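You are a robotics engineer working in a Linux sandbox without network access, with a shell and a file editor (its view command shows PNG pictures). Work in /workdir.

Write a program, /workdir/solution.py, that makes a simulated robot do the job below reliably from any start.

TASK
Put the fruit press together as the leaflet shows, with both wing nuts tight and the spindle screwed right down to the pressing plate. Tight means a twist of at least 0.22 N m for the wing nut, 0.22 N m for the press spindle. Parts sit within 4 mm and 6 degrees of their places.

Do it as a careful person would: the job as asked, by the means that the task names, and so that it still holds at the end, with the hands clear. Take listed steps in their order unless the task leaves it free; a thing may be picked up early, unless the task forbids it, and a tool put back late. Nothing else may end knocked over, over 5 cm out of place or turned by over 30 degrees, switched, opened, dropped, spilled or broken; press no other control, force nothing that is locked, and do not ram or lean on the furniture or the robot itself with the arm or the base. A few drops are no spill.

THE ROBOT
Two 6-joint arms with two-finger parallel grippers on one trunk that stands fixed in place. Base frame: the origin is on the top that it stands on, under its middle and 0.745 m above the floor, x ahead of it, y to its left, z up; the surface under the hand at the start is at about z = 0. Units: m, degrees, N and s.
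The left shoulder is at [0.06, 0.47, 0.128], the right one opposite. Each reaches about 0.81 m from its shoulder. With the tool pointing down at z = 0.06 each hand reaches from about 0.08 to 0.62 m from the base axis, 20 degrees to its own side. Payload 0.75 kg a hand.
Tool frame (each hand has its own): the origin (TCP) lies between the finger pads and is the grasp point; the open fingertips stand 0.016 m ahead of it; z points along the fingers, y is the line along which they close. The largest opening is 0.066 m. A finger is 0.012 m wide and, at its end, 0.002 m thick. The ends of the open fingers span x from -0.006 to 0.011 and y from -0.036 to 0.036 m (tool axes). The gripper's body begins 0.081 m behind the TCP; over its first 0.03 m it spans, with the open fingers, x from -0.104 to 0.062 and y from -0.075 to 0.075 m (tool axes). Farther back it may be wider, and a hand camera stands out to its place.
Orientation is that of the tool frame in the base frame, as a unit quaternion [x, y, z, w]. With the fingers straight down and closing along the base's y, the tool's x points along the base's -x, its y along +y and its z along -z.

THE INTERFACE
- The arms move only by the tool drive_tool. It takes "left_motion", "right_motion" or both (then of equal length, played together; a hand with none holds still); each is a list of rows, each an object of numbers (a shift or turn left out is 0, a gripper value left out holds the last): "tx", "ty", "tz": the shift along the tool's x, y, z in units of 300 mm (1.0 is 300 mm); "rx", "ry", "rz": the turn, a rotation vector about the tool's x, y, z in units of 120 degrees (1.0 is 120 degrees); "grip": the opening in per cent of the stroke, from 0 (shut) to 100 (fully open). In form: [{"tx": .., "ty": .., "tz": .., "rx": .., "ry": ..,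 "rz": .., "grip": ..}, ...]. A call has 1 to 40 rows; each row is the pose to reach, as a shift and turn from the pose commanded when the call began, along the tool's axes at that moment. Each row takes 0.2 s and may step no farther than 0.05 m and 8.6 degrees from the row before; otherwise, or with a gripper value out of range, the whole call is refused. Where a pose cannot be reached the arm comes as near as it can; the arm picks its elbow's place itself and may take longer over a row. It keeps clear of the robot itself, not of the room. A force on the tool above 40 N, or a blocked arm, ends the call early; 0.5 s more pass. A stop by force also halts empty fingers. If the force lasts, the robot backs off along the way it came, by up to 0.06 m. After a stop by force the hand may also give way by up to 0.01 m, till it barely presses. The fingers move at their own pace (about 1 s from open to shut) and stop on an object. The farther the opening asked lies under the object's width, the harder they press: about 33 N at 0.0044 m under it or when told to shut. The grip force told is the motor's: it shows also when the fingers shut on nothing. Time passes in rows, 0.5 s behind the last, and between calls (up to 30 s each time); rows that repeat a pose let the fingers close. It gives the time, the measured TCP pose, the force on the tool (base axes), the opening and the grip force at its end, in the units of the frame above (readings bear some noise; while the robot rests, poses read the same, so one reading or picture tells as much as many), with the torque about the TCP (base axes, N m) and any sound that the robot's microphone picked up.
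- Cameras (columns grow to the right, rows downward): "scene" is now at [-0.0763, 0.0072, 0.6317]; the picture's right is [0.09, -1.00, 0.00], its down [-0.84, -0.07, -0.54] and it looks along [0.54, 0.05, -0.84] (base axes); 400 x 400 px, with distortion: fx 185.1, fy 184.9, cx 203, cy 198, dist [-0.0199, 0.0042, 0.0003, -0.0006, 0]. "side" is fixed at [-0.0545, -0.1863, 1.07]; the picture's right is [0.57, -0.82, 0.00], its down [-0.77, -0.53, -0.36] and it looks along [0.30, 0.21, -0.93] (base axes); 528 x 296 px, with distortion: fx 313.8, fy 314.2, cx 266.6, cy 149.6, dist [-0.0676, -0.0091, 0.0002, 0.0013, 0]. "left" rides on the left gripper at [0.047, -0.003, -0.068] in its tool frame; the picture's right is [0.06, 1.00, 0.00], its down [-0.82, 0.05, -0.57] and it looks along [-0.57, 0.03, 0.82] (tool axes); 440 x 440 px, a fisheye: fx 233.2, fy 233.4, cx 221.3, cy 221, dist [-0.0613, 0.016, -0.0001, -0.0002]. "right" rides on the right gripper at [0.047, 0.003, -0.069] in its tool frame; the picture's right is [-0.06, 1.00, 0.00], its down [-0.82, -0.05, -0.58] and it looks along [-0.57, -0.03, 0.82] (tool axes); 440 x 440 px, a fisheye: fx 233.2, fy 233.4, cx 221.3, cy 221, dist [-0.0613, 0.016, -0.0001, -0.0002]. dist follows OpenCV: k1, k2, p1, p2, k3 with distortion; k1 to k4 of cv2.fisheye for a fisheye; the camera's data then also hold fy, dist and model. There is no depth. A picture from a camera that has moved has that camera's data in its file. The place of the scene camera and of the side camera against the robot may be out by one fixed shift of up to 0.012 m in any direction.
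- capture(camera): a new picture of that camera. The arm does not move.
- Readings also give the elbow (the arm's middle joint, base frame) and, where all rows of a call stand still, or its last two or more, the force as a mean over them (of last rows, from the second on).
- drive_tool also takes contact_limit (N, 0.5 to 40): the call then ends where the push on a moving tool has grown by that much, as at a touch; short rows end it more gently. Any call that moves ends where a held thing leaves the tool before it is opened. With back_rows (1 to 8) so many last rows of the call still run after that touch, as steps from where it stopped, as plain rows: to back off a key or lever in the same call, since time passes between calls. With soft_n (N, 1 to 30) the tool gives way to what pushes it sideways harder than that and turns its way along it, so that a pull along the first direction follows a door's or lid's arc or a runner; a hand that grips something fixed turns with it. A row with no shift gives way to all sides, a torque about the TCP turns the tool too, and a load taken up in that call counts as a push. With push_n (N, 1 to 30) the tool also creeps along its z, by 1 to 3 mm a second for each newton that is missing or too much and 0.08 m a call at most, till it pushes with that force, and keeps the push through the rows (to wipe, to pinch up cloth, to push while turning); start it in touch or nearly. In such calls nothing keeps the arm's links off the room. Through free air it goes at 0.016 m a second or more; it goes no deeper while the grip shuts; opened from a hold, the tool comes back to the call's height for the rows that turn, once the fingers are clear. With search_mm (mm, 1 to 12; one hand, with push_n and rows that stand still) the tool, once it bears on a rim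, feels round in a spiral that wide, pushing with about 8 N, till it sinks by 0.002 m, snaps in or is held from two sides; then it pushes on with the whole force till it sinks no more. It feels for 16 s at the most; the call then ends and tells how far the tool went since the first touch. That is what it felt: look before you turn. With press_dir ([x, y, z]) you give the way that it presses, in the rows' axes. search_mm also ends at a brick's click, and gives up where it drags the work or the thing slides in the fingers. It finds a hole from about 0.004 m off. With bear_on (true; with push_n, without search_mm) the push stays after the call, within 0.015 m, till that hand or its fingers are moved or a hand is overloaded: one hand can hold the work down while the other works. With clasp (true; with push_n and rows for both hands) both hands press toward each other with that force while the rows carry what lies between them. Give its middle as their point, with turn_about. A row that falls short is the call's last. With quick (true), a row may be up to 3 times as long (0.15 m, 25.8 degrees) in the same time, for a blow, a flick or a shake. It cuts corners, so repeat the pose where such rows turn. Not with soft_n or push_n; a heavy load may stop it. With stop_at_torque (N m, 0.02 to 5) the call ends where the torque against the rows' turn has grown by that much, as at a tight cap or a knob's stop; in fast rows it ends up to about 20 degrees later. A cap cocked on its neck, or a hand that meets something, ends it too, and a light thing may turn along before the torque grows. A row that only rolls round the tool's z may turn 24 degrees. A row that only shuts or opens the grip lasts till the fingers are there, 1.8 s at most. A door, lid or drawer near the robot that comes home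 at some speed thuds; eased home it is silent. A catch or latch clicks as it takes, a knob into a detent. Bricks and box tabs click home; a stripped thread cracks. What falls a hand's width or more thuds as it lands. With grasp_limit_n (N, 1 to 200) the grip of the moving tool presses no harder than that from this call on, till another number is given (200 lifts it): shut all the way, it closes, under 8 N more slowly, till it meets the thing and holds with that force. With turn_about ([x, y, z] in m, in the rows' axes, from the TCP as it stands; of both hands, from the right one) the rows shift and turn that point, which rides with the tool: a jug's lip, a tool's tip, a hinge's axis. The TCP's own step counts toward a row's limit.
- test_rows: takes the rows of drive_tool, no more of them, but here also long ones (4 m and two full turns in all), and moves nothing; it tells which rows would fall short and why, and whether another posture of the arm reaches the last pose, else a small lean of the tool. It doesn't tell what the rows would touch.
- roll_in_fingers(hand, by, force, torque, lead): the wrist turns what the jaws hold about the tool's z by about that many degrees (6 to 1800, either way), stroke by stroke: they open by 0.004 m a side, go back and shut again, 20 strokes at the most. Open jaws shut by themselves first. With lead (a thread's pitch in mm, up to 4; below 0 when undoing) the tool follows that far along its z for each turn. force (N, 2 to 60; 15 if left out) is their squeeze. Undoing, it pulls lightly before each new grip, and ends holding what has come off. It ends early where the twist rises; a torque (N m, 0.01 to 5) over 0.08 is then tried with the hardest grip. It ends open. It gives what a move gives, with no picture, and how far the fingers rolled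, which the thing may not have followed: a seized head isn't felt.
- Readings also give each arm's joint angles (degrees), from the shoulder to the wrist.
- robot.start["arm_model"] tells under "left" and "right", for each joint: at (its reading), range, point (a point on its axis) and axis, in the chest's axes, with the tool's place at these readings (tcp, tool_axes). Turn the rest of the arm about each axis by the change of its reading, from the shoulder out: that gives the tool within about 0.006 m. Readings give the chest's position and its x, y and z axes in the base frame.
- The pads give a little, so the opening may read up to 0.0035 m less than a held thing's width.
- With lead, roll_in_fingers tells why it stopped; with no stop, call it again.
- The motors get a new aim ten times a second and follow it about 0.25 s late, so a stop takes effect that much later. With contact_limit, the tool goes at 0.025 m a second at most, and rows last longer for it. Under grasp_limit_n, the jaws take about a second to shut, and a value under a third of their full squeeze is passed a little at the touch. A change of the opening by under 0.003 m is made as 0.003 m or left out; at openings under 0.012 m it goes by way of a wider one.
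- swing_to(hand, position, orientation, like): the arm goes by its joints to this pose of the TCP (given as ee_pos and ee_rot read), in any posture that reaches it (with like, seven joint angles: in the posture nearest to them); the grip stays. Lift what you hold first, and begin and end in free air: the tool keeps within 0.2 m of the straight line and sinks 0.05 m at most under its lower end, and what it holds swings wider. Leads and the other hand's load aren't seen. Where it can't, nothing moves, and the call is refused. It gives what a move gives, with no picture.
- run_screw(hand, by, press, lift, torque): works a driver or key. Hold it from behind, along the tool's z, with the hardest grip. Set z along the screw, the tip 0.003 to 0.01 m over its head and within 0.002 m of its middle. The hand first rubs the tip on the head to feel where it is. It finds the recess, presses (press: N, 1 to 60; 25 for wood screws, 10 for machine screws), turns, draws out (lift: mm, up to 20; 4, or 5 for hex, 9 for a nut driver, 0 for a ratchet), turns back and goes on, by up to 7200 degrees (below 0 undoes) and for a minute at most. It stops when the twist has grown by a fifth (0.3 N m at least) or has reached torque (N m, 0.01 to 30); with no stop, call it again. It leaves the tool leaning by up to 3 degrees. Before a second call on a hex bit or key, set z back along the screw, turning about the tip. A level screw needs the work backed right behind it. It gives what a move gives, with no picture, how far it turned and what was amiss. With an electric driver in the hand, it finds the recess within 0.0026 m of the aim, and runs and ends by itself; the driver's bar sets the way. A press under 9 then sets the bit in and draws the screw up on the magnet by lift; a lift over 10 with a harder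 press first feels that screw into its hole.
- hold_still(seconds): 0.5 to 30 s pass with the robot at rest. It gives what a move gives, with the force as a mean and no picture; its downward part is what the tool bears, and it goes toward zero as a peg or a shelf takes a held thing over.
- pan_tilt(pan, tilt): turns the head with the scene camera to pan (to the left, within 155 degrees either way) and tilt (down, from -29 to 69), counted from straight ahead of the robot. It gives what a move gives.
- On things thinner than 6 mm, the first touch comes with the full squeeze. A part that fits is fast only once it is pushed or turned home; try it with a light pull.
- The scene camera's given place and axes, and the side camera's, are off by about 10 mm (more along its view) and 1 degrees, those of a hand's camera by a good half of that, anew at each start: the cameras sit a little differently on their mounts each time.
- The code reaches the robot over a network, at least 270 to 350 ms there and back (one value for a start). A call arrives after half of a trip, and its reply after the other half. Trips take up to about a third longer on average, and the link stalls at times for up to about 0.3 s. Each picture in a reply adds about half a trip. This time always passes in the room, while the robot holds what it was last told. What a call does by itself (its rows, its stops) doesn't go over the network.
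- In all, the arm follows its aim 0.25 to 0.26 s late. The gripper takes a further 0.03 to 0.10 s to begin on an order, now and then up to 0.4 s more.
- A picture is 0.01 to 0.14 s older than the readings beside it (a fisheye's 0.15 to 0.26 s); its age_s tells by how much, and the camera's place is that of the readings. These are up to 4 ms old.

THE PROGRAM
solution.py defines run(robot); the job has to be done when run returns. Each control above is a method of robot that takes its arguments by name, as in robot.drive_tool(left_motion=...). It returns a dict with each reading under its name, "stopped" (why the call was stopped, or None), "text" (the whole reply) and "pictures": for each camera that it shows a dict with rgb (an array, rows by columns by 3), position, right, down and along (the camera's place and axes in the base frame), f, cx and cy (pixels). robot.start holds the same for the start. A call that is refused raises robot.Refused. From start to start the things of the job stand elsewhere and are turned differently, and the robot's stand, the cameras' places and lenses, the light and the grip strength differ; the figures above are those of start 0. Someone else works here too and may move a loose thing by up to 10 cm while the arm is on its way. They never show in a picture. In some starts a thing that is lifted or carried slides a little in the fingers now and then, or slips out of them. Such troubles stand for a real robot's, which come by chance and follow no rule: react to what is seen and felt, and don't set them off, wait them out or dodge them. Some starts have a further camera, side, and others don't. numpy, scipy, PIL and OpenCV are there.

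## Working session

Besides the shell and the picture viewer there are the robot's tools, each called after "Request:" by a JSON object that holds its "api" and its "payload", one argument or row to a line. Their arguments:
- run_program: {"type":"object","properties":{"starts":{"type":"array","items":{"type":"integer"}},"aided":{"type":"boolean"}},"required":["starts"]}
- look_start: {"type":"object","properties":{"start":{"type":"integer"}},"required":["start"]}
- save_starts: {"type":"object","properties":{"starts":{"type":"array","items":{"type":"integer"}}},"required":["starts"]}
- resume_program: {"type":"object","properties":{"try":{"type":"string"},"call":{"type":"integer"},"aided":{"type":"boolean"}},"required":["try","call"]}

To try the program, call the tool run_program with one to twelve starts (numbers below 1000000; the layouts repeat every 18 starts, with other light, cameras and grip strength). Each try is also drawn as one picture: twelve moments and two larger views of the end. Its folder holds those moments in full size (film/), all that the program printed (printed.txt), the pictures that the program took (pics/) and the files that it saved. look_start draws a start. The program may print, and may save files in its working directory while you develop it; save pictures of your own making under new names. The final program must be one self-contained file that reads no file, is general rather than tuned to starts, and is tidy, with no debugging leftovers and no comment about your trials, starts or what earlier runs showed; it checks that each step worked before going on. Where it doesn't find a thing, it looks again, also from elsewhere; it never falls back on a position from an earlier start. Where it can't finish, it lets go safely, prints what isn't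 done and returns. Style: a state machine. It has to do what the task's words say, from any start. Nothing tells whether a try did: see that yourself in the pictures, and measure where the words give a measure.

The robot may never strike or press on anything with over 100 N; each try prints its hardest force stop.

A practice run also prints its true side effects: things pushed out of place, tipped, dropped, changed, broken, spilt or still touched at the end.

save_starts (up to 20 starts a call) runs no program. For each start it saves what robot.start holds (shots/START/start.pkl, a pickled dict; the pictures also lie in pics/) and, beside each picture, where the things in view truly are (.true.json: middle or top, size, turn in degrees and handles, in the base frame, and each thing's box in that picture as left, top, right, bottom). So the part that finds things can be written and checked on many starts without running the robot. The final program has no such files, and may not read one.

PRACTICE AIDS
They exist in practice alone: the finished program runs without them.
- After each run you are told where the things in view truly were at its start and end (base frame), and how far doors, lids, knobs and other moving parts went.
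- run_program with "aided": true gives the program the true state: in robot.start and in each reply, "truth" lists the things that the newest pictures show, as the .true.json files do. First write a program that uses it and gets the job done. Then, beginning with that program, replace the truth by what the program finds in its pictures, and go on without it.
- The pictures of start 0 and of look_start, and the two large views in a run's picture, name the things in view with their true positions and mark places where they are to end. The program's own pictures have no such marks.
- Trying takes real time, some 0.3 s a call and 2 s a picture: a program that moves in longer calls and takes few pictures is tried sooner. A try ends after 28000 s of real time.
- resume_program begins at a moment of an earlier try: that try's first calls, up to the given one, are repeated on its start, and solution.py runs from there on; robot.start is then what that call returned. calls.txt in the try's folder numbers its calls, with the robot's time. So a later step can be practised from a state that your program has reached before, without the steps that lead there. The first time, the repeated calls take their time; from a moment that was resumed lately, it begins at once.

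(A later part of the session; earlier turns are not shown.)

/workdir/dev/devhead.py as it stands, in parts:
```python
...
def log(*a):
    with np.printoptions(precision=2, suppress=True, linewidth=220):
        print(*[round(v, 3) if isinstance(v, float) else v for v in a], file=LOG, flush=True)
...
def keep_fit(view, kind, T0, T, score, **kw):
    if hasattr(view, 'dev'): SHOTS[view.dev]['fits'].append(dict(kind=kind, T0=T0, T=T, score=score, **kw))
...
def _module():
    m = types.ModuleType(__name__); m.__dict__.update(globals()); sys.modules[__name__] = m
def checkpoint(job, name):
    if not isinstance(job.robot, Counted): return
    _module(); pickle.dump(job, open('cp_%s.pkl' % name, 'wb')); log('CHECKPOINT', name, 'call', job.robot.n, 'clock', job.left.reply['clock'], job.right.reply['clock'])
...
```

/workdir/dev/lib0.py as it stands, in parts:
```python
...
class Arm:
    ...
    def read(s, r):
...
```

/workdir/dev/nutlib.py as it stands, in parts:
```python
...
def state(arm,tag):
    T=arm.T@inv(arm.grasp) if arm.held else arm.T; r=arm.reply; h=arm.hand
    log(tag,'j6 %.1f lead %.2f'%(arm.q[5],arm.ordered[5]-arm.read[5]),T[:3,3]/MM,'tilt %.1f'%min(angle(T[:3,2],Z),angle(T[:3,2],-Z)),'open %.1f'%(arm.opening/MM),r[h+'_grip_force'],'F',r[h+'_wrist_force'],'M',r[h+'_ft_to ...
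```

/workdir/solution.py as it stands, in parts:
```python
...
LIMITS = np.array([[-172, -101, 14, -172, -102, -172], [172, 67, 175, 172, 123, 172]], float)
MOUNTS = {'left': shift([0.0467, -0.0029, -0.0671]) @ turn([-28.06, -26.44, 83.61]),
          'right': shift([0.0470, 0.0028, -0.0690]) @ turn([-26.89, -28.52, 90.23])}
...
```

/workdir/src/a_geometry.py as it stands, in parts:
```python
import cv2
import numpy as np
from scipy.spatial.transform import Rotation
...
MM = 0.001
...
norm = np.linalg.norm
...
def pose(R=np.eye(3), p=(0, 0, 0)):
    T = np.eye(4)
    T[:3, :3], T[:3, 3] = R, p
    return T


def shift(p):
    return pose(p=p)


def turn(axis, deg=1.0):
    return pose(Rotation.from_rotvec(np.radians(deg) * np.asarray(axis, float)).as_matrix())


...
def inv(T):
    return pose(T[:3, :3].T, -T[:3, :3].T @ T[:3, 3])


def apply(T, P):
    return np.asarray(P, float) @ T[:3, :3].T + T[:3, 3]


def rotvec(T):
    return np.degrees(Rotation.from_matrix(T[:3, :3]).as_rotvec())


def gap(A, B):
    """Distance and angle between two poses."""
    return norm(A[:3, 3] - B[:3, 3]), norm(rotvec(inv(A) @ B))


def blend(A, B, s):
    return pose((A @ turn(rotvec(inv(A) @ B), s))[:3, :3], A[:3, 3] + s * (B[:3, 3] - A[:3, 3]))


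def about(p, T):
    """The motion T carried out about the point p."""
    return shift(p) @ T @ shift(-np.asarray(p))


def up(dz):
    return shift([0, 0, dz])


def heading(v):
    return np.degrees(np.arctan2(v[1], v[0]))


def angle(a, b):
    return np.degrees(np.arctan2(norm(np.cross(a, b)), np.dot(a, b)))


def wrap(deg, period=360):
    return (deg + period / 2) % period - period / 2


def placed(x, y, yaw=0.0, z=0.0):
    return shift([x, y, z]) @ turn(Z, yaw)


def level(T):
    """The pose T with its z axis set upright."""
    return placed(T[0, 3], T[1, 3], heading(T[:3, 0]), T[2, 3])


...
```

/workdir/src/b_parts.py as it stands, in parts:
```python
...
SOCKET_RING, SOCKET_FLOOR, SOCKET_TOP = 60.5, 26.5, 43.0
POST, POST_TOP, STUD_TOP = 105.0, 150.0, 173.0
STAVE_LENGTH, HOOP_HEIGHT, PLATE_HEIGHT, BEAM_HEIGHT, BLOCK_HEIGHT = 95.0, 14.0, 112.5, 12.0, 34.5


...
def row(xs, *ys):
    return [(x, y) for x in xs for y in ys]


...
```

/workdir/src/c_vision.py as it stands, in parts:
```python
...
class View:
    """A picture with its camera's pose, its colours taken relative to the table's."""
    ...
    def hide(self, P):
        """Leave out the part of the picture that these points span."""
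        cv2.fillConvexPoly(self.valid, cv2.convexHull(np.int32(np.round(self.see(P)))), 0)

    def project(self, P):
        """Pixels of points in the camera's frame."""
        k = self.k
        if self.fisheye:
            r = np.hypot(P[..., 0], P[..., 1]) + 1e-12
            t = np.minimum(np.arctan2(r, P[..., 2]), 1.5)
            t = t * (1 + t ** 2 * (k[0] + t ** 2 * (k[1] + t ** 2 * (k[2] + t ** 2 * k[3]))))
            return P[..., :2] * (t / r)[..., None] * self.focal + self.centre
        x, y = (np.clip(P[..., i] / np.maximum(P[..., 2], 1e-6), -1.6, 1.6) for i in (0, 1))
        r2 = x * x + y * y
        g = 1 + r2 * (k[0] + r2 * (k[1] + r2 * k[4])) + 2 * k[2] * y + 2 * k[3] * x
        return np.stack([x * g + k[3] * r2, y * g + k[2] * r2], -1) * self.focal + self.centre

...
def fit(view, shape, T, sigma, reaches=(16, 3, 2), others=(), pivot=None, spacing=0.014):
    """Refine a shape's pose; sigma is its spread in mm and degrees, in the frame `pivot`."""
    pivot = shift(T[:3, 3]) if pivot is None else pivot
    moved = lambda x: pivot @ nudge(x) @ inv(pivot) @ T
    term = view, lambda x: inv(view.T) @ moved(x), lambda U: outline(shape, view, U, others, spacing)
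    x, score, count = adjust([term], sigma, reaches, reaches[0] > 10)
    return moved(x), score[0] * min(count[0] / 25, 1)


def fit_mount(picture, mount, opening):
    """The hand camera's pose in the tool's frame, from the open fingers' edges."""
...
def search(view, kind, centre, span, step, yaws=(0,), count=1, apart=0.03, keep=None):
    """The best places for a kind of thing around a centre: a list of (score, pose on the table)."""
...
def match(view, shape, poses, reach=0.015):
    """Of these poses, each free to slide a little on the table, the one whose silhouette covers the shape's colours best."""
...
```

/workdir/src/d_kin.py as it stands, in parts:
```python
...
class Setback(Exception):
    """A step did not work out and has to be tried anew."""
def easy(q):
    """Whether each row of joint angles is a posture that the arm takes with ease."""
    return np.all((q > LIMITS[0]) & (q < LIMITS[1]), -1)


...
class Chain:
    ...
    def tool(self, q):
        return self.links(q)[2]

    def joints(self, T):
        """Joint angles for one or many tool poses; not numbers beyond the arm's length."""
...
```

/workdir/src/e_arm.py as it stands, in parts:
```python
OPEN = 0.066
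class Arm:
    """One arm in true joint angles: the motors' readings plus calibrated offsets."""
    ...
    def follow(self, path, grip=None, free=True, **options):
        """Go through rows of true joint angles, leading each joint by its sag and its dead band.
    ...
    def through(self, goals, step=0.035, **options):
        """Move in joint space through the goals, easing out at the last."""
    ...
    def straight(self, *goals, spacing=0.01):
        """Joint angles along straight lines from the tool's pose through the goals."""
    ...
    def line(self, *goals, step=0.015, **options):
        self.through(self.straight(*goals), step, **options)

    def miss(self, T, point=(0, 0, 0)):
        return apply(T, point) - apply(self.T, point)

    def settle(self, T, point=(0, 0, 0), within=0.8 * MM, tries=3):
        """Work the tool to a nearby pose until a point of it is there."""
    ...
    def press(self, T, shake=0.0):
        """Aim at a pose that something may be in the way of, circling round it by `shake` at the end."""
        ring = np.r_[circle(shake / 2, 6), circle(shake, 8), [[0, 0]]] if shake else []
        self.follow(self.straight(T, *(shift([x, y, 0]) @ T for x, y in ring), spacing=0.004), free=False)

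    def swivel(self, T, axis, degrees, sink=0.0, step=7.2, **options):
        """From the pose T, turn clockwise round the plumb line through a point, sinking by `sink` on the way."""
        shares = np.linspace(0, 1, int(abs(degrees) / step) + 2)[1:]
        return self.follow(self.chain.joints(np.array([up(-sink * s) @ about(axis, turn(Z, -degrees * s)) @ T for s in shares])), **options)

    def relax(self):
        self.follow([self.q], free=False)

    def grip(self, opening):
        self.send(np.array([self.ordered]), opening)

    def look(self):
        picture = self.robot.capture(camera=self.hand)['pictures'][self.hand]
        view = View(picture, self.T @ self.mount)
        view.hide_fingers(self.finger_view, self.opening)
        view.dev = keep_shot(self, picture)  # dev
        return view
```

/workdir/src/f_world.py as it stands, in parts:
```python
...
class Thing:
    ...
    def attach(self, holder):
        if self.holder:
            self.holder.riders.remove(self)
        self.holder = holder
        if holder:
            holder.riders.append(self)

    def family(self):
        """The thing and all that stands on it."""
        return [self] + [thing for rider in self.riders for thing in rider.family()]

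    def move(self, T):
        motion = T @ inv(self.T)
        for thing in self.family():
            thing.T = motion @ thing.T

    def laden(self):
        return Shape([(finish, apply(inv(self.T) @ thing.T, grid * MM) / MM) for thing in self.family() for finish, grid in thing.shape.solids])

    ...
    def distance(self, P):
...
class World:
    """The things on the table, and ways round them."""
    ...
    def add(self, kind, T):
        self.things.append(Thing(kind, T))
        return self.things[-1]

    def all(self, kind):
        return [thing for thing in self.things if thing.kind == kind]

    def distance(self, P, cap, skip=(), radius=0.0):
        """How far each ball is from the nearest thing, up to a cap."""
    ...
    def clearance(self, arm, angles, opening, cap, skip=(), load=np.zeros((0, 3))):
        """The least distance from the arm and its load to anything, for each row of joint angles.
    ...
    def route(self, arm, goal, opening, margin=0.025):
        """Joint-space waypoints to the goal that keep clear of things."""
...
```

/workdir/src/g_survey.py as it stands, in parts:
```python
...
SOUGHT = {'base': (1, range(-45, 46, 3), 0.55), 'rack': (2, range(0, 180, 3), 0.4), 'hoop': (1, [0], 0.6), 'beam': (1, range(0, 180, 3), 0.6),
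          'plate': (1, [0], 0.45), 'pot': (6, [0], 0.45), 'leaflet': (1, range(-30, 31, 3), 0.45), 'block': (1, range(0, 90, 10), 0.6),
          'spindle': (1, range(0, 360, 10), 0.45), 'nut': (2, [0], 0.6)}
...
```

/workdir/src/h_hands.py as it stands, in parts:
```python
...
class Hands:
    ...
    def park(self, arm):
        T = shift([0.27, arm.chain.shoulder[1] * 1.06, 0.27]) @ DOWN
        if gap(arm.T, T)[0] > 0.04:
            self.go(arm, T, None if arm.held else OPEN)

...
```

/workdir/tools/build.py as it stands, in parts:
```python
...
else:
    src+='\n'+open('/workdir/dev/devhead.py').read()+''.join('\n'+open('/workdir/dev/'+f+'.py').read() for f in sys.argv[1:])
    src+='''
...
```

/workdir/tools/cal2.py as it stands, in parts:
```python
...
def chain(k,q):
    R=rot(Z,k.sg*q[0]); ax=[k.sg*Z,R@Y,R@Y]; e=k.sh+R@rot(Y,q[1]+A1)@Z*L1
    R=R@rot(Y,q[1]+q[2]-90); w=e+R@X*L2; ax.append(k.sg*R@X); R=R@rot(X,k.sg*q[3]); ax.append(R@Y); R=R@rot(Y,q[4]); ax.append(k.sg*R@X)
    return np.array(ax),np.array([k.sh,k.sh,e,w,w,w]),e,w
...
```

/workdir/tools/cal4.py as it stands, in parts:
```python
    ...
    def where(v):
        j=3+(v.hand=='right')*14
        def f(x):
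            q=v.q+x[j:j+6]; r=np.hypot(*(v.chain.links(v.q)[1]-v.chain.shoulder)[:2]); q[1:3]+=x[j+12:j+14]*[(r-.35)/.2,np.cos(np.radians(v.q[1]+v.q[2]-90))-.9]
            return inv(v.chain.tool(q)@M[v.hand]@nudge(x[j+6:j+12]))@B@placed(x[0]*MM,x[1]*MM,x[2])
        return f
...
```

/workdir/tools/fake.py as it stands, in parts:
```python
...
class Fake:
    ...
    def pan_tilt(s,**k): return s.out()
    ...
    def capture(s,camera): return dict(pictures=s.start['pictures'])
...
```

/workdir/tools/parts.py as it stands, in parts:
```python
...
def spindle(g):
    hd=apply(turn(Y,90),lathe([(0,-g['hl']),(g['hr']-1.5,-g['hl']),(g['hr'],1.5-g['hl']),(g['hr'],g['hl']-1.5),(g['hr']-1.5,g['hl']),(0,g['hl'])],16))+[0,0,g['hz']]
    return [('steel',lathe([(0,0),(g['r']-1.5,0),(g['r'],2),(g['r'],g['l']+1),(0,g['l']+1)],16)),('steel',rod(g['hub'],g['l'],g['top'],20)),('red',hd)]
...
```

```bash
cd /workdir; mv src/h_hands.py src/j_job.py old/; cat > src/h_plan.py <<'EOF'


# ------------------------------------------------------------------ planning

DOWN = turn(Y, 180)
PAD, TIP = np.array([4, 0, 8]) * MM, np.array([4, 0, 11]) * MM  # points between the fingertips, in the tool's frame
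STANDOFF, HOVER, PLAY = 0.045, 0.014, 0.010  # from a grip to its approach, over a rim, and of the open fingers round a thing
REGRASP = 14.0  # what it costs to put a thing down and take it anew
COMFORT = np.array([10, 10, 26, 10, 12, 15])  # degrees that each joint should stay from its limits

Hold = namedtuple('Hold', 'cost width T arm', defaults=[None])
Seat = namedtuple('Seat', 'holder place rim')
Thread = namedtuple('Thread', 'pitch end width closing height pad')
Part = namedtuple('Part', 'holds turns rests wobble shakes thread', defaults=[(0,), None])


def grasp(point, closing, lean=0.0, roll=0.0, pad=PAD):
    """A tool pose from above with its pads at a point (mm); `closing` is the heading of the line on which they close.

    A positive lean lowers the camera's side."""
    return shift(np.array(point) * MM) @ turn(Z, closing - 90) @ DOWN @ turn(Y, -lean) @ turn(X, roll) @ shift(-pad)


def lying(axis, deg, height, middle):
    return up(height * MM) @ turn(axis, deg) @ up(-middle * MM)


def turns(count):
    return [turn(Z, 360 * k / count) for k in range(count)]


def seat_pose(seat):
    return seat.holder.T @ seat.place if seat.holder else seat.place


UPRIGHT = np.eye(4)
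# How each part is held, how many turns leave it the same, how it rests, and how far (mm, degrees) it may lie askew in the fingers.
PARTS = {
    'stave': Part([Hold(abs(lean - 15) / 8 + 2 * (lean < 0), 0.0106, grasp((0, 0, STAVE_LENGTH - 11), 90, lean))
                   for lean in (-20, -10, 0, 8, 15, 22, 30, 38)], 2, [], (1.5, 1, 1, 0.6, 1.5, 1)),
    'hoop': Part([Hold(abs(lean - 10) / 8, 0.016, grasp((63.2, 0, 14), 0, lean)) for lean in (0, 10, 20)],
                 12, [UPRIGHT], (1, 1, 1, 1, 1, 0.5), (0, 0.002, 0.004)),
    'plate': Part([Hold(abs(lean - 25) / 8, 0.026, grasp((0, 0, PLATE_HEIGHT - 6), 0, lean)) for lean in (15, 25, 35, 42)],
                  12, [UPRIGHT], (1, 1, 1, 2, 2, 0.5)),
    'beam': Part([Hold(abs(lean - 30) / 8, 0.030, grasp((0, 0, 12.5), 90, lean)) for lean in (0, 10, 20, 30, 36)],
                 2, [UPRIGHT], (1.5, 0.7, 0.7, 0.7, 1, 1), (0, 0.002, 0.004)),
    'nut': Part([Hold(abs(lean) / 25, 0.041, grasp((0, 0, 20.5), 0, lean, pad=TIP)) for lean in (-90, -75, -60, -48, -38, -20, 0, 20, 57, 66, 78, 90)],
                2, [lying(X, 90, 9, 9), UPRIGHT], (1, 1, 1, 3, 3, 3), (0, 0.0015), Thread(0.00125, POST_TOP + BEAM_HEIGHT, 0.040, 0, 21.4, 0.002 * Z)),
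    'spindle': Part([Hold(abs(lean - 55) / 12 + abs(z - 40) / 10, 0.011, grasp((0, 0, z), 0, lean, pad=TIP)) for z in (25, 40, 50) for lean in (53, 60, 70, 85)] +
                    [Hold(3, 0.015, shift([x * MM, 0, 0.076]) @ turn(X, 90) @ grasp((0, 0, 0), 90, lean, pad=TIP)) for x in (-22, 22) for lean in (0, 20)],
                    2, [lying(X, -85.5, 8.5, 38)], (1.5, 1, 1, 2, 2, 3), (0, 0.002),
                    Thread(0.004, PLATE_FLOOR + PLATE_HEIGHT, 0.020, 90, 76, -0.012 * Z)),
}


class Planner:
    """Chooses the arm, the hold and the places by which a thing gets to its seat at the least cost."""

    def __init__(self, world, arms):
        self.world, self.arms = world, arms

    def strain(self, arm, angles, openings, skip):
        """The cost of each run of postures: it grows as room and joint travel run short, and is infinite without them."""
        cost = np.full(len(angles), np.inf)
        good = easy(angles).all(1) & (np.ptp(angles, axis=1).max(1) < 90)
        if good.any():
            q = angles[good]
            room = self.world.clearance(arm, q, openings, 0.012, skip).min(1) / MM
            travel = np.minimum(q.min(1) - LIMITS[0], LIMITS[1] - q.max(1))
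            cost[good] = np.where(room > 0, 12 - room, np.inf) + 0.25 * np.maximum(COMFORT - travel, 0).sum(1)
        return cost

    def costs(self, thing, poses, rims, holds):
        """What it costs to take the thing from each pose, or to leave it there (rows), with each hold (columns)."""
        lifts, columns = np.array([up(rim + HOVER) for rim in rims]), []
        for hold in holds:
            T = np.array(poses) @ hold.T
            angles = hold.arm.chain.joints(np.stack([T, lifts @ T, T, T @ up(-STANDOFF / 2), T @ up(-STANDOFF)], 1))
            columns.append(self.strain(hold.arm, angles, hold.width + PLAY * np.array([0, 0, 1, 1, 1]), [thing]))
        return np.array(columns).T

    def holds(self, thing):
        part = PARTS[thing.kind]
        return [hold._replace(T=S @ hold.T, arm=arm) for arm in self.arms for hold in part.holds for S in turns(part.turns)]

    def spots(self, thing):
        """Free seats on the table and in the racks where the thing can wait."""
        if thing.kind == 'stave':
            return [Seat(rack, place @ S, 0.016) for rack in self.world.all('rack') for place in SLOTS for S in turns(2)
                    if all(gap(rider.T, rack.T @ place)[0] > 0.02 for rider in rack.riders)]
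        grid = np.array([(x, y, 0.005) for x in np.arange(0.14, 0.52, 0.03) for y in np.arange(-0.39, 0.4, 0.03)])
        room, seats, skin = self.world.distance(grid, 0.11, [thing]), [], thing.skin()
        for _ in range(9):
            middle = grid[room.argmax()]
            room[norm(grid - middle, axis=1) < 0.09] = -1
            seats += [Seat(None, placed(*middle[:2]) @ S @ rest, 0) for rest in PARTS[thing.kind].rests for S in turns(12)]
        room = self.world.distance(np.array([apply(seat.place, skin) for seat in seats]), 0.03, [thing]).min(1)
        return [seat for seat, free in zip(seats, room) if free > 0.02]

    def prospects(self, thing, goals, spots):
        """The cost still to come after putting the thing on each seat, and after lifting it with each hold."""
        seats, holds = goals + spots, self.holds(thing)
        costs = self.costs(thing, [seat_pose(seat) for seat in seats], [seat.rim for seat in seats], holds)
        after = np.r_[np.zeros(len(goals)), np.full(len(spots), np.inf)]
        for _ in range(3):
            lifted = (after[:, None] + costs).min(0) + [hold.cost for hold in holds]
            after[len(goals):] = (costs[len(goals):] + lifted).min(1) + REGRASP
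        return after, lifted

    def pick(self, things, goals, noise):
        """Which of the things to take, and how; noise stirs the choice, for another try."""
        for detours in (False, True):
            choices = []
            for thing in things:
                holds, lifted = self.holds(thing), self.prospects(thing, goals, self.spots(thing) if detours else [])[1]
                total = self.costs(thing, [thing.T], [0.016], holds)[0] + lifted
                choices += zip(total + noise * np.random.default_rng(int(noise)).random(len(holds)), [thing] * len(holds), holds)
            cost, thing, hold = min(choices, key=lambda choice: choice[0])
            if cost < REGRASP + noise:
                break
        log('PICK', thing.kind, thing.middle / MM, 'cost', cost, 'detours', detours, hold.arm.hand, 'hold %.1f' % hold.cost, 'lean %.0f' % (angle(hold.T[:3, 2], -Z) * np.sign(-hold.T[2, 0])), hold.arm.chain.joints(thing.T @ hold.T))  # dev
        if np.isinf(cost):
            raise Setback('no way to take the ' + thing.kind)
        return thing, hold

    def put(self, arm, goals):
        """Where the arm is to put what it holds: on one of the goals, or else on a spot from which they can be reached."""
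        thing, hold = arm.held, Hold(0, arm.width, arm.grasp, arm)
        for detours in (False, True):
            spots = self.spots(thing) if detours else []
            seats = goals + spots
            after = np.minimum(self.prospects(thing, goals, spots)[0], 1000) if goals else 0
            total = self.costs(thing, [seat_pose(seat) for seat in seats], [seat.rim for seat in seats], [hold])[:, 0] + after if seats else [np.inf]
            if min(total) < REGRASP:
                break
        log('PUT', thing.kind, 'cost', float(min(total)), 'goal' if np.argmin(total) < len(goals) else 'spot', seat_pose(seats[np.argmin(total)])[:3, 3] / MM, arm.chain.joints(seat_pose(seats[np.argmin(total)]) @ arm.grasp))  # dev
        if np.isinf(min(total)):
            raise Setback('nowhere to put the ' + thing.kind)
        return seats[np.argmin(total)]

    def screw_holds(self, thing, tilts):
        thread = PARTS[thing.kind].thread
        return [Hold(abs(lean) / 4 + abs(roll) / 2, thread.width, S @ grasp((0, 0, thread.height), thread.closing, lean, roll, thread.pad))
                for lean, roll in tilts for S in turns(2)]

    def entry(self, thing):
        """The arm that is to turn a screw, and the hold by which its open fingers come round it."""
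        arm = min(self.arms, key=lambda arm: norm(arm.chain.shoulder[:2] - thing.T[:2, 3]))
        holds = self.screw_holds(thing, [(lean, roll) for lean in (0, -10, 10, -20, 20, 30) for roll in (0, -7, 7, -14, 14)])
        poses = np.array([[thing.T @ hold.T @ up(-back) for back in (0, 0.03, 0.06)] for hold in holds])
        total = self.strain(arm, arm.chain.joints(poses), OPEN, [thing, thing.holder]) + [hold.cost for hold in holds]
        if np.isinf(total.min()):
            raise Setback('cannot reach the ' + thing.kind)
        return holds[total.argmin()]._replace(arm=arm)

    def stroke(self, arm, thing):
        """The hold that turns a screw farthest in one go, and how far that is."""
        holds = self.screw_holds(thing, [(0, 0), (7, 0), (-7, 0), (14, 0), (-14, 0), (0, 6), (0, -6)] + row((-8, 8), -5, 5))
        sweeps = np.arange(-5, 186, 5)
        angles = arm.chain.joints(np.array([[thing.T @ turn(Z, -sweep) @ hold.T for sweep in sweeps] for hold in holds]))
        good = easy(angles) & (angles[..., 2] > 27)
        good[:, 1:] &= abs(np.diff(angles, axis=1)).max(2) < 30
        sweep = sweeps[np.maximum(np.cumprod(good, 1).sum(1) - 2, 0)]
        best = np.argmax(sweep - 8 * np.array([hold.cost for hold in holds]))
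        if sweep[best] < 20:
            raise Setback('cannot turn the ' + thing.kind)
        return holds[best], sweep[best]
EOF
cat > src/i_eyes.py <<'EOF'


# ------------------------------------------------------- reaching and looking

MATCHES = 0.42  # the share of a thing's edges that a picture has to meet
# How far (mm, degrees) a thing at rest may be from where it was last seen.
SPREAD = {'base': (1.5, 1.5, 0.4, 0.1, 0.1, 0.6), 'rack': (4, 4, 0.5, 0.2, 0.2, 1.5), 'stave': (3, 3, 0.4, 0.5, 0.5, 2),
          'hoop': (3, 3, 0.4, 0.2, 0.2, 0.01), 'plate': (3, 3, 0.4, 0.2, 0.2, 0.01), 'beam': (3, 3, 0.5, 0.2, 0.2, 1.5),
          'block': (3, 3, 0.5, 0.2, 0.2, 5), 'nut': (2, 2, 0.5, 3, 3, 7), 'spindle': (2, 2, 0.7, 3, 3, 4)}
TABLE_CELLS = np.array(row((0.2, 0.47), -0.39, -0.13, 0.13, 0.39))


class Eyes:
    """Moving the arms through free air, and finding things with their cameras."""

    def __init__(self, robot):
        self.robot = robot
        self.arms = Arm(robot, 'left'), Arm(robot, 'right')
        self.world, self.base = World(self.arms), None

    def travel(self, arm, T, opening=None):
        goal = arm.chain.joints(T)
        if not np.isfinite(goal).all():
            raise Setback('out of reach')
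        arm.through(self.world.route(arm, goal, max(opening or 0, arm.opening)), grip=opening)

    def park(self, arm):
        T = shift([0.27, 1.06 * arm.chain.shoulder[1], 0.27]) @ DOWN
        if gap(arm.T, T)[0] > 0.04:
            self.travel(arm, T)

    def go(self, arm, T, opening=None):
        """Take a tool to a pose, with the other arm out of its way."""
        self.park(self.arms[arm is self.arms[0]])
        self.travel(arm, T, opening)

    def vantages(self, arm, target, distance, tilts=(0, 20, 40), room=0.03):
        """Joint angles from which the hand's camera sees a point from this far."""
        poses = [shift(target) @ turn(Z, around) @ turn(Y, tilt) @ S @ DOWN @ shift([-0.03, 0, 0.068 - distance])
                 for tilt in tilts for around in range(0, 360 if tilt else 1, 30) for S in turns(12)]
        angles = arm.chain.joints(np.array(poses))
        angles = angles[easy(angles) & (angles[:, 2] > 25) & np.all(abs(angles[:, 3:]) < [80, 117, 160], 1)]
        load = apply(inv(arm.grasp), arm.held.skin()) if arm.held else np.zeros((0, 3))
        return angles[self.world.clearance(arm, angles, OPEN, 2 * room, load=load) > room]

    def face(self, target, distance, anew=False):
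        """A hand camera's view of a point, from nearby, or if `anew` from another side than the hand is on."""
        for arm in sorted(self.arms, key=lambda arm: norm(arm.chain.shoulder - target) + 0.3 * bool(arm.held)):
            angles = self.vantages(arm, target, distance)
            if len(angles):
                poses = arm.chain.tool(angles)
                cost = norm((angles - arm.q) * [1, 1, 1, 1, 1, 0.4], axis=1) + 2 * abs(np.degrees(np.arccos(-poses[:, 2, 2].clip(-1, 1))) - 20)
                cost -= 1500 * anew * np.minimum(norm((poses @ arm.mount - arm.T @ arm.mount)[:, :3, 3], axis=1), 0.15)
                self.go(arm, poses[cost.argmin()], None if arm.held else OPEN)
                return arm.look()
        raise Setback('nowhere to look from')

    def refit(self, view, thing, sigma=None, reaches=(16, 3, 2), pivot=None):
        """The thing's pose as the view shows it near the believed one, how well it matches, and whether it is in view."""
        own, shape = (thing.family(), thing.laden()) if thing.kind == 'rack' else ([thing], thing.shape)
        others = [(other.shape, other.T) for other in self.world.things
                  if other.seen and other not in own and norm(other.middle[:2] - thing.middle[:2]) < 0.2]
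        pivot = shift(thing.middle) if pivot is None else pivot
        spacing = np.clip(np.ptp(thing.corners, axis=0).max() / norm(thing.middle - view.T[:3, 3]) / 20, 0.007, 0.014)
        T, score, count = fit(view, shape, thing.T, SPREAD[thing.kind] if sigma is None else sigma, reaches, others, pivot, spacing)
        keep_fit(view, thing.kind, thing.T, T, score)  # dev
        E = inv(pivot) @ T @ inv(thing.T) @ pivot  # dev
        log('  fit', getattr(view, 'dev', ''), thing.kind, '%.2f n%d' % (score, count), E[:3, 3] / MM, rotvec(E))  # dev
        return T, score * min(count / 25, 1), count > 40

    def detect(self, view, thing, centre, span):
        """Seek a thing round a point of the table in one view. Tells whether it is there, and if so notes its pose."""
        kind, before, yaw = thing.kind, thing.T, heading(thing.T[:3, 0])
        rivals = [other for other in self.world.things if other.seen and other not in thing.family()
                  and (other.kind in (kind, 'stave') or other in self.base.family())]
        plain = view.without(apply(other.T, hull) for other in rivals for hull in other.hulls)
        bands = {'base': yaw + np.arange(-45, 45, 3).reshape(3, -1), 'rack': [yaw + np.arange(-90, 90, 2)], 'beam': [np.arange(0, 180, 2)]}
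        best = 0, before
        for yaws in bands.get(kind, [SOUGHT[kind][1]]):
            score, T = search(plain, kind, centre, (span, span), 0.003, yaws)[0]
            log('  search', view.dev, kind, score, T[:2, 3] / MM)  # dev
            if score > 0.25 and kind in ('nut', 'spindle'):
                score, T = match(plain, thing.shape, [placed(*T[:2, 3]) @ S @ rest for rest in PARTS[kind].rests for S in turns(36)])
                log('  match', score)  # dev
                score -= 0.1
            if score > 0.25:
                thing.move(T)
                T, score, _ = self.refit(view, thing, np.multiply(SPREAD[kind], 3 if kind == 'base' else 1), (6, 3, 2) if kind == 'nut' else (16, 3, 2))
                best = max(best, (score, T), key=lambda pair: pair[0])
        thing.move(best[1] if best[0] > MATCHES else before)
        return best[0] > MATCHES

    def locate(self, thing):
        """Find a thing where it was last, from two sides, or else anywhere on the table."""
        before, home = thing.middle, thing.middle[:2]
        cells = sorted(TABLE_CELLS, key=lambda cell: norm(cell - home))
        for centre, anew in [(home, False), (home, True)] + [(cell, anew) for cell in cells for anew in (False, True)]:
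            if not self.detect(self.face(np.r_[centre, 0.02], 0.27, anew), thing, centre, 0.15):
                continue
            if norm(thing.middle[:2] - centre) < 0.04 or self.detect(self.face(thing.middle, 0.25), thing, thing.middle[:2], 0.03):
                thing.sure = norm(thing.middle - before) < 0.004
                for member in thing.family():
                    member.seen = True
                log('LOCATED', thing.kind, thing.middle / MM, 'yaw %.0f' % heading(thing.T[:3, 0]), 'moved %.1f' % (norm(thing.middle - before) / MM))  # dev
                return
        raise Setback('cannot find the ' + thing.kind)

    def confirm(self, view, thing, reaches=(16, 3, 2)):
        """The thing's pose as the view shows it; it is to be sought anew if the view has something else there."""
        T, score, shown = self.refit(view, thing, reaches=reaches)
        if score > MATCHES - 0.12 * (thing.kind == 'base'):
            return T
        if shown and not thing.sure:
            thing.seen = False
            raise Setback('the %s is not where it was' % thing.kind)
        return thing.T

    def inspect(self, arm):
        """Look how the held thing lies in the fingers, which it may have slid in. Returns the view."""
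        view, thing = arm.look(), arm.held
        thing.T = arm.T @ inv(arm.grasp)
        wobble = np.array(PARTS[thing.kind].wobble)
        fits = [self.refit(view, thing, sigma, pivot=arm.T @ shift(PAD)) for sigma in (wobble, wobble + [3, 0, 4, 0, 5, 0])]
        T, score, _ = fits[int(fits[1][1] > fits[0][1] + 0.03)]
        if score > 0.3:
            thing.T, arm.grasp = T, inv(T) @ arm.T
        return view
EOF
cat > src/j_hands.py <<'EOF'


# ------------------------------------------------------------------ handling

DITHER = np.array([(0, 0), (0, 0), (1.5, 0), (-1.5, 0), (0, 1.2), (0, -1.2), (2.8, 0), (-2.8, 0)]) * MM
SNUG, TIGHT = 0.10, 0.34  # N m beyond the twist of a screw that runs free


class Hands(Eyes):
    """Taking, seating and screwing."""

    def __init__(self, robot):
        super().__init__(robot)
        self.planner = Planner(self.world, self.arms)

    def take(self, thing, hold):
        arm = hold.arm
        self.go(arm, thing.T @ hold.T @ up(-STANDOFF), OPEN)
        view, before = arm.look(), thing.middle
        if thing.holder and thing.holder.kind == 'rack':
            thing.holder.move(self.confirm(view, thing.holder))
        thing.T = self.confirm(view, thing)
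        if norm(thing.middle - before) > 0.01:
            raise Setback('the %s has moved' % thing.kind)
        T = thing.T @ hold.T
        arm.grip(min(hold.width + 2 * PLAY, OPEN))
        arm.line(T @ up(-STANDOFF / 2), grip=hold.width + PLAY)
        arm.line(T, step=0.008)
        arm.settle(T, PAD, 1.2 * MM, 2)
        arm.grip(0)
        log('  gripped', arm.opening / MM, arm.reply[arm.hand + '_grip_force'], inv(T)[:3] @ arm.T[:, 3] / MM)  # dev
        if not -0.0045 < arm.opening - hold.width < 0.003:
            thing.seen = False
            raise Setback('missed the ' + thing.kind)
        arm.held, arm.grasp, arm.width = thing, inv(thing.T) @ arm.T, arm.opening + MM
        rise = 0.016 + HOVER if thing.kind != 'plate' or not thing.holder else 0.11
        thing.attach(None)
        thing.sure = False
        arm.line(up(rise) @ arm.T, step=0.012)
        if thing.kind != 'stave':
            self.inspect(arm)

    def lower(self, arm, goal, rim):
        """Let the held thing down to its goal, past a rim that lies this far above it. Tells whether it got there."""
        T, foot = goal @ arm.grasp, inv(arm.grasp)[:3, 3]
        for edge, aim in [(rim, rim - 0.006)] * (rim > 0.009) + [(0 if rim > 0.009 else rim, -0.003)]:
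            if edge == rim or rim > 0.05:
                arm.line(up(edge + 0.004) @ T)
                arm.settle(up(edge + 0.004) @ T, foot)
            for shake in PARTS[arm.held.kind].shakes if edge == rim and rim else (0,):
                arm.press(up(aim) @ T, shake)
                log('  lower aim %.1f' % (aim / MM), shake, -arm.miss(T, foot) / MM, arm.reply[arm.hand + '_wrist_force'])  # dev
                if -arm.miss(T, foot)[2] < max(aim + 0.0035, 0.0022):
                    break
            else:
                return False
        self.inspect(arm)
        log('  lowered', (arm.held.T[:3, 3] - goal[:3, 3]) / MM, 'tilt %.1f' % angle(arm.held.T[:3, 2], goal[:3, 2]))  # dev
        return arm.held.T[2, 3] - goal[2, 3] < 0.003

    def seat(self, arm, seat):
        """Bring the held thing into a seat, aiming by sight and trying round about, and let go of it there."""
        thing, goal = arm.held, seat_pose(seat)
        self.go(arm, up(seat.rim + HOVER) @ goal @ arm.grasp)
        for x, y in DITHER:
            view = self.inspect(arm)
            if seat.holder:
                T = self.confirm(view, seat.holder, (5, 3, 2))
                goal = T @ seat.place
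                seat.holder.move(placed(*blend(seat.holder.T, T, 0.4)[:2, 3], heading(blend(seat.holder.T, T, 0.4)[:3, 0]), seat.holder.T[2, 3]))
            if self.lower(arm, goal @ shift([x, y, 0]), seat.rim):
                break
            arm.line(up(seat.rim + HOVER) @ goal @ arm.grasp)
        else:
            raise Setback('the %s does not go in' % thing.kind)
        arm.relax()
        arm.grip(arm.width + 0.006)
        arm.held, thing.T = None, seat_pose(seat)
        thing.attach(seat.holder)
        arm.line(arm.T @ up(-STANDOFF), step=0.012)
        arm.grip(OPEN)

    def verify(self, arm, thing):
        """Look whether a thing stands where it was let go, from the hand's place and if need be from elsewhere."""
        sigma = np.maximum(SPREAD[thing.kind], [0, 0, 3, 1.5, 1.5, 0])
        for attempt in range(3):
            T, score, _ = self.refit(self.face(thing.middle, 0.2, True) if attempt else arm.look(), thing, sigma)
            if score > MATCHES:
                return T
        thing.attach(None)
        thing.seen = False
        raise Setback('the %s has not stayed' % thing.kind)

    def track(self, arm, thing):
        """See how far a screw has got."""
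        T, score, _ = self.refit(arm.look(), thing, (1, 1, 1.5, 0.3, 0.3, 5))
        if score > MATCHES:
            thing.T = level(T)
        return score > MATCHES

    def tighten(self, arm, thing, room, free):
        """Turn a snug screw on in small steps, by `room` degrees at most. Tells whether it got tight."""
        T = arm.T
        for degrees in np.arange(2, room, 2.0):
            arm.follow([arm.chain.joints(about(thing.T[:3, 3], turn(Z, -degrees)) @ T)], free=False)
            log('  tighten', degrees, 'twist', arm.twist, 'free', free, 'turned %.1f' % -rotvec(arm.T @ inv(T))[2], 'open %.1f' % (arm.opening / MM), arm.reply[arm.hand + '_wrist_force'])  # dev
            if arm.twist > free + TIGHT:
                return True
            if degrees > 14 and arm.twist < free + SNUG / 2:
                break
        return False

    def screw(self, thing):
        """Run a nut or the spindle down its thread, stroke by stroke, until it is tight."""
        thread, hold = PARTS[thing.kind].thread, self.planner.entry(thing)
        arm, twists, unseen = hold.arm, [], 0
        self.go(arm, thing.T @ hold.T @ up(-0.06), OPEN)
        self.track(arm, thing)
        arm.line(thing.T @ hold.T)
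        for _ in range(36):
            hold, sweep = self.planner.stroke(arm, thing)
            arm.orbit(thing.T @ hold.T, thread.pad, grip=OPEN)
            unseen = 0 if self.track(arm, thing) else unseen + 1
            arm.settle(thing.T @ hold.T, thread.pad, 1.0 * MM, 2)
            arm.grip(0)
            start, left = arm.T, thing.T[2, 3] - thread.end * MM
            log('STROKE', thing.kind, 'left %.1f' % (left / MM), 'sweep', sweep, 'cost', hold.cost, 'open %.1f' % (arm.opening / MM), arm.q)  # dev
            if abs(arm.opening - thread.width) > 0.005 or unseen > 3:
                raise Setback('missed the ' + thing.kind)
            step = 7.2 if left > thread.pitch / 2 + 0.002 else 3.0
            snug = arm.swivel(thing.T @ hold.T, thing.T[:3, 3], sweep, thread.pitch * sweep / 360, step, free=False, stop_at_torque=SNUG)
            turned = lambda: wrap(heading(start[:3, 1]) - heading(arm.T[:3, 1]) - 90) + 90
            twists += [] if snug else [arm.twist]
            log('  turned %.1f' % turned(), 'twist', arm.twist, 'dz %.1f' % ((arm.T[2, 3] - start[2, 3]) / MM), arm.reply[arm.hand + '_wrist_force'])  # dev
            free = np.clip(np.median(twists), 0.03, 0.2) if twists else 0.1
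            tight = snug and self.tighten(arm, thing, sweep + 5 - turned(), free)
            thing.T = up(-thread.pitch * turned() / 360) @ thing.T @ turn(Z, -turned())
            arm.relax()
            arm.grip(OPEN)
            if tight:
                self.track(arm, thing)
                break
        self.withdraw(arm, thing)
        if not tight or abs(thing.T[2, 3] - thread.end * MM) > 0.003:
            raise Setback('the %s does not run down' % thing.kind)

    def withdraw(self, arm, thing):
        """Take the open fingers off a screw, leaning them first if the arm is too short to lift them straight."""
        hold = self.planner.entry(thing)
        if not easy(arm.chain.joints(arm.T @ up(-0.06))):
            arm.orbit(thing.T @ hold.T, PARTS[thing.kind].thread.pad)
        arm.line(arm.T @ up(-0.06))
EOF
cat > src/k_job.py <<'EOF'


# ----------------------------------------------------------------------- job

NEEDED = ('rack', 'rack', 'hoop', 'plate', 'beam', 'nut', 'nut', 'spindle')
PATIENCE = 8  # setbacks in one step before the job is given up


class Step:
    """One part of the leaflet: which kind goes into which seat of which holder."""

    def __init__(self, name, kind, holder, place, rim, count):
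        self.name, self.kind, self.holder, self.rim = name, kind, holder, rim * MM
        self.places = [place @ S for S in turns(count)]
        self.thing, self.done, self.setbacks = None, False, 0


def leaflet():
    """The steps in the leaflet's order: the left staves, the right ones, hoop, plate, beam, wing nuts and spindle."""
    at = lambda x, z, yaw=0: placed(x * MM, 0, yaw, z * MM)
    steps = [Step('stave %d' % (k + 1), 'stave', 'base', turn(Z, 30 * k) @ at(SOCKET_RING, SOCKET_FLOOR, 90), SOCKET_TOP - SOCKET_FLOOR, 2)
             for k in range(12)]
    steps += [Step('hoop', 'hoop', 'base', at(0, HOOP_SEAT, 15), 11, 12), Step('pressing plate', 'plate', 'base', at(0, PLATE_FLOOR), 99, 12),
              Step('beam', 'beam', 'base', at(0, POST_TOP, 90), STUD_TOP - POST_TOP, 2)]
    steps += [Step(name, 'nut', 'beam', at(x, BEAM_HEIGHT + 7.6), 4, 24) for name, x in (('first wing nut', POST), ('second wing nut', -POST))]
    return steps + [Step('spindle', 'spindle', 'beam', at(0, BEAM_HEIGHT - 4), 4, 24)]


class Job(Hands):
    """The state machine. Each state is a method that returns the next one."""

    def __init__(self, robot):
        super().__init__(robot)
        self.steps = leaflet()
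        self.step, self.calibrated = self.steps[0], False

    def run(self, state=None):
        state = state or self.choose
        while state:
            try:
                state = state()
            except (Setback, self.robot.Refused) as trouble:
                log('SETBACK', self.step.name, state.__name__, trouble)  # dev
                self.step.setbacks += 1
                self.trouble = trouble
                state = self.recover

    def choose(self):
        if not self.base:
            return self.survey
        if not self.calibrated:
            return self.calibrate
        self.step = next((step for step in self.steps if not step.done), None)
        if not self.step:
            return self.finish
        checkpoint(self, self.step)  # dev
        if self.missing():
            return self.find
        if any(arm.held for arm in self.arms):
            return self.place
        return self.wind if self.step.thing else self.pick

    def missing(self):
        return [thing for thing in self.world.things if thing.shape and not thing.seen and not thing.holder]

    def goals(self):
        holder = self.world.all(self.step.holder)[0]
        return [Seat(holder, place, self.step.rim) for place in self.step.places]

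    def survey(self):
        """Learn how the hand cameras sit, clear the view, and get the lay of the table from the head's camera."""
        for arm in self.arms:
            arm.line(up(max(0.29 - arm.T[2, 3], MM)) @ shift(-0.1 * (arm.T[:3, 3] - arm.chain.shoulder) * [1, 1, 0]) @ arm.T, step=0.03, grip=OPEN)
            picture = self.robot.capture(camera=arm.hand)['pictures'][arm.hand]
            arm.mount = arm.finger_view = fit_mount(picture, MOUNTS[arm.hand], arm.opening)[0]
            self.park(arm)
        found = []
        for pan, tilt in ((0, 62), (0, 52), (12, 60), (-12, 60)):
            self.robot.pan_tilt(pan=pan, tilt=tilt)
            more = survey(View(self.robot.capture(camera='scene')['pictures']['scene']))
            found += [(kind, T) for kind, T, _ in more if all(kind != other or gap(T, U)[0] > 0.05 for other, U in found)]
            kinds = [kind for kind, _ in found]
            if all(kinds.count(kind) >= SOUGHT[kind][0] for kind in ('base', 'rack', 'hoop', 'plate', 'beam', 'leaflet')):
                break
        if 'base' not in kinds:
            raise Setback('cannot find the base')
        for kind, T in found:
            log('SURVEY', kind, T[:2, 3] / MM, heading(T[:3, 0]))  # dev
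            if len(self.world.all(kind)) < SOUGHT[kind][0]:
                self.world.add(kind, T)
        self.base = self.world.all('base')[0]
        for kind in NEEDED:
            if len(self.world.all(kind)) < NEEDED.count(kind):
                self.world.add(kind, self.base.T)
        for rack in self.world.all('rack'):
            for place in SLOTS:
                self.world.add('stave', rack.T @ place).attach(rack)
        return self.calibrate

    def calibrate(self):
        """Look at the base from all round with each hand, and learn from that where the hands truly are."""
        sightings, base, yaw = [], self.base, heading(self.base.T[:3, 0])
        for arm in self.arms:
            angles = self.vantages(arm, base.T[:3, 3] + 0.04 * Z, 0.27, (0, 15, 30), 0.04)
            spread, chosen = angles * [2, 2, 2, 1, 1, 0.5], [norm(angles - arm.q, axis=1).argmin()]
            while len(chosen) < 6 + self.step.setbacks:
                chosen.append(norm(spread[:, None] - spread[chosen], axis=2).min(1).argmax())
            for q in sorted(angles[chosen], key=lambda q: q[5]):
                self.go(arm, arm.chain.tool(q))
                view = arm.look()
                T = search(view, 'base', base.T[:2, 3], (0.05, 0.05), 0.002, yaw + np.arange(-12, 13, 3))[0][1]
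                T, score, _ = fit(view, base.shape, T, [10, 10, 10, 2.5, 2.5, 4], (8, 5, 3, 2, 2), pivot=T @ up(0.04))
                keep_fit(view, 'base', T, T, score)  # dev
                log('gauge', arm.hand, q, score)  # dev
                if score > 0.45:
                    sightings.append((arm, arm.read, inv(view.T) @ T))
        if any(sum(seer is arm for seer, _, _ in sightings) < 4 for arm in self.arms):
            self.locate(base)
            raise Setback('cannot see the base well')
        T, share = calibrate(sightings, base.T)
        if share < 0.75:
            raise Setback('the views of the base disagree')
        correction = shift(T[:3, 3] - base.T[:3, 3])
        for thing in self.world.things:
            if thing.kind not in ('mast', 'shoulder'):
                thing.T = correction @ thing.T
        base.T, base.seen, self.calibrated = T, True, True
        return self.choose

    def find(self):
        """Look closely at the nearest of the things whose place is not known for sure."""
        arm = min(self.arms, key=lambda arm: abs(arm.T[1, 3]))
        small = lambda thing: thing.kind in ('nut', 'spindle')
        thing = min(self.missing(), key=lambda thing: (small(thing), norm(thing.middle - arm.T[:3, 3])))
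        self.locate(thing)
        return self.choose

    def pick(self):
        loose = [thing for thing in self.world.all(self.step.kind) if all(thing is not step.thing for step in self.steps)]
        if len(loose) > 6:
            loose = sorted(loose, key=lambda thing: -thing.T[1, 3])[:-6]
        self.take(*self.planner.pick(loose, self.goals(), 3.0 * self.step.setbacks))
        return self.place

    def place(self):
        arm, goals = next(arm for arm in self.arms if arm.held), self.goals()
        thing, seat = arm.held, self.planner.put(arm, goals)
        self.seat(arm, seat)
        thing.T, aim = self.verify(arm, thing), thing.T
        log('PLACED', self.step.name, (thing.T[:3, 3] - aim[:3, 3]) / MM, 'tilt %.1f' % angle(thing.T[:3, 2], aim[:3, 2]), 'clock', arm.reply['clock'])  # dev
        if any(seat is goal for goal in goals):
            if gap(thing.T, aim)[0] > 0.0035 or angle(thing.T[:3, 2], aim[:3, 2]) > 5:
                raise Setback('the %s sits askew' % thing.kind)
            self.step.thing, self.step.done = thing, not PARTS[thing.kind].thread
        return self.choose

    def wind(self):
        self.step.thing.T = level(self.step.thing.T)
        self.screw(self.step.thing)
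        log('TIGHT', self.step.name, self.step.thing.T[:3, 3] / MM)  # dev
        self.step.done = True
        return self.choose

    def recover(self):
        """Note what has left the fingers, and get them clear of whatever they are at."""
        for arm in self.arms:
            if arm.held and arm.opening < arm.width - 0.004:
                arm.held.T, arm.held.seen = placed(*apply(arm.T, PAD)[:2]), False
                arm.held = None
            with suppress(Setback, self.robot.Refused):
                if self.world.clearance(arm, arm.q, arm.opening, 0.02) < 0.015 or arm.held:
                    if not arm.held:
                        arm.grip(min(arm.opening + PLAY, OPEN))
                    arm.line(up(0.025) @ arm.T if arm.held else arm.T @ up(-STANDOFF))
        return self.choose if self.step.setbacks < PATIENCE else self.give_up

    def give_up(self):
        for arm in self.arms:
            with suppress(Setback, self.robot.Refused):
                if arm.held:
                    self.seat(arm, self.planner.put(arm, []))
        print('Stopped: %s. Not done: %s.' % (self.trouble, ', '.join(step.name for step in self.steps if not step.done)))
        return self.finish

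    def finish(self):
        for arm in self.arms:
            with suppress(Setback, self.robot.Refused):
                self.park(arm)
        log('FINISH', [step.name for step in self.steps if not step.done], 'setbacks', sum(step.setbacks for step in self.steps), 'clock', max(arm.reply['clock'] for arm in self.arms))  # dev


def run(robot):
    Job(robot).run()
EOF
python - <<'EOF'
import re
def sub(p,a,b):
    s=open(p).read(); assert a in s,(p,a); open(p,'w').write(s.replace(a,b))
sub('src/a_geometry.py','import cv2\n','import copy\nfrom collections import namedtuple\nfrom contextlib import suppress\n\nimport cv2\n')
sub('src/b_parts.py','STAVE_LENGTH, HOOP_HEIGHT, PLATE_HEIGHT, BEAM_HEIGHT, BLOCK_HEIGHT = 95.0, 14.0, 112.5, 12.0, 34.5\n',
 'STAVE_LENGTH, PLATE_HEIGHT, BEAM_HEIGHT, BLOCK_HEIGHT = 95.0, 112.5, 12.0, 34.5\nHOOP_SEAT, PLATE_FLOOR = 110.5, 26.0\nSLOTS = [shift([x * MM, 0, 0.012]) for x in range(-100, 101, 40)]\n')
sub('src/c_vision.py','''    def project(self, P):''','''    def without(self, hulls):
        view = copy.copy(self)
        view.valid = self.valid.copy()
        for P in hulls:
            view.hide(P)
        return view

    def project(self, P):''')
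sub('src/c_vision.py','''    """Refine a shape's pose; sigma is its spread in mm and degrees, in the frame `pivot`."""''','''    """Refine a shape's pose; sigma is its spread in mm and degrees, in the frame `pivot`.

    Returns the pose, the share of its edge points that the picture meets, and their number."""''')
sub('src/c_vision.py','return moved(x), score[0] * min(count[0] / 25, 1)','return moved(x), score[0], count[0]')
sub('src/e_arm.py','''    def relax(self):''','''    def orbit(self, T, point, **options):
        """Turn the tool to the pose T round a point of its own."""
        goal = self.chain.joints(T)
        if not np.isfinite(goal).all():
            raise Setback('out of reach')
        poses = self.chain.tool(np.linspace(self.q, goal, int(abs(goal - self.q).max() / 10) + 2))
        points = poses[:, :3, :3] @ point + poses[:, :3, 3]
        poses[:, :3, 3] += np.linspace(points[0], points[-1], len(poses)) - points
        angles = self.chain.joints(poses[1:])
        self.through(angles[np.isfinite(angles).all(1)], **options)

    def relax(self):''')
s=open('dev/devhead.py').read()
s=s[:s.index('def checkpoint')]+'''def checkpoint(job, step):
    name = step.name.replace(' ', '_') + ('_wind' if step.thing else '')
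    if not isinstance(job.robot, Counted) or name in CPS: return
    CPS.add(name); _module(); job.trouble = None; pickle.dump(job, open('cp_%s.pkl' % name, 'wb')); log('CHECKPOINT', name, 'call', job.robot.n, 'clock', max(a.reply['clock'] for a in job.arms))
CPS = set()
def restore(robot, path):
    _module(); job = pickle.load(open('/workdir/runs/' + path, 'rb')); robot.n = job.robot; job.robot = robot
    for a in job.arms: a.robot = robot
    return job
'''
open('dev/devhead.py','w').write(s)
EOF
python tools/build.py
```

```text
1663 lines
```

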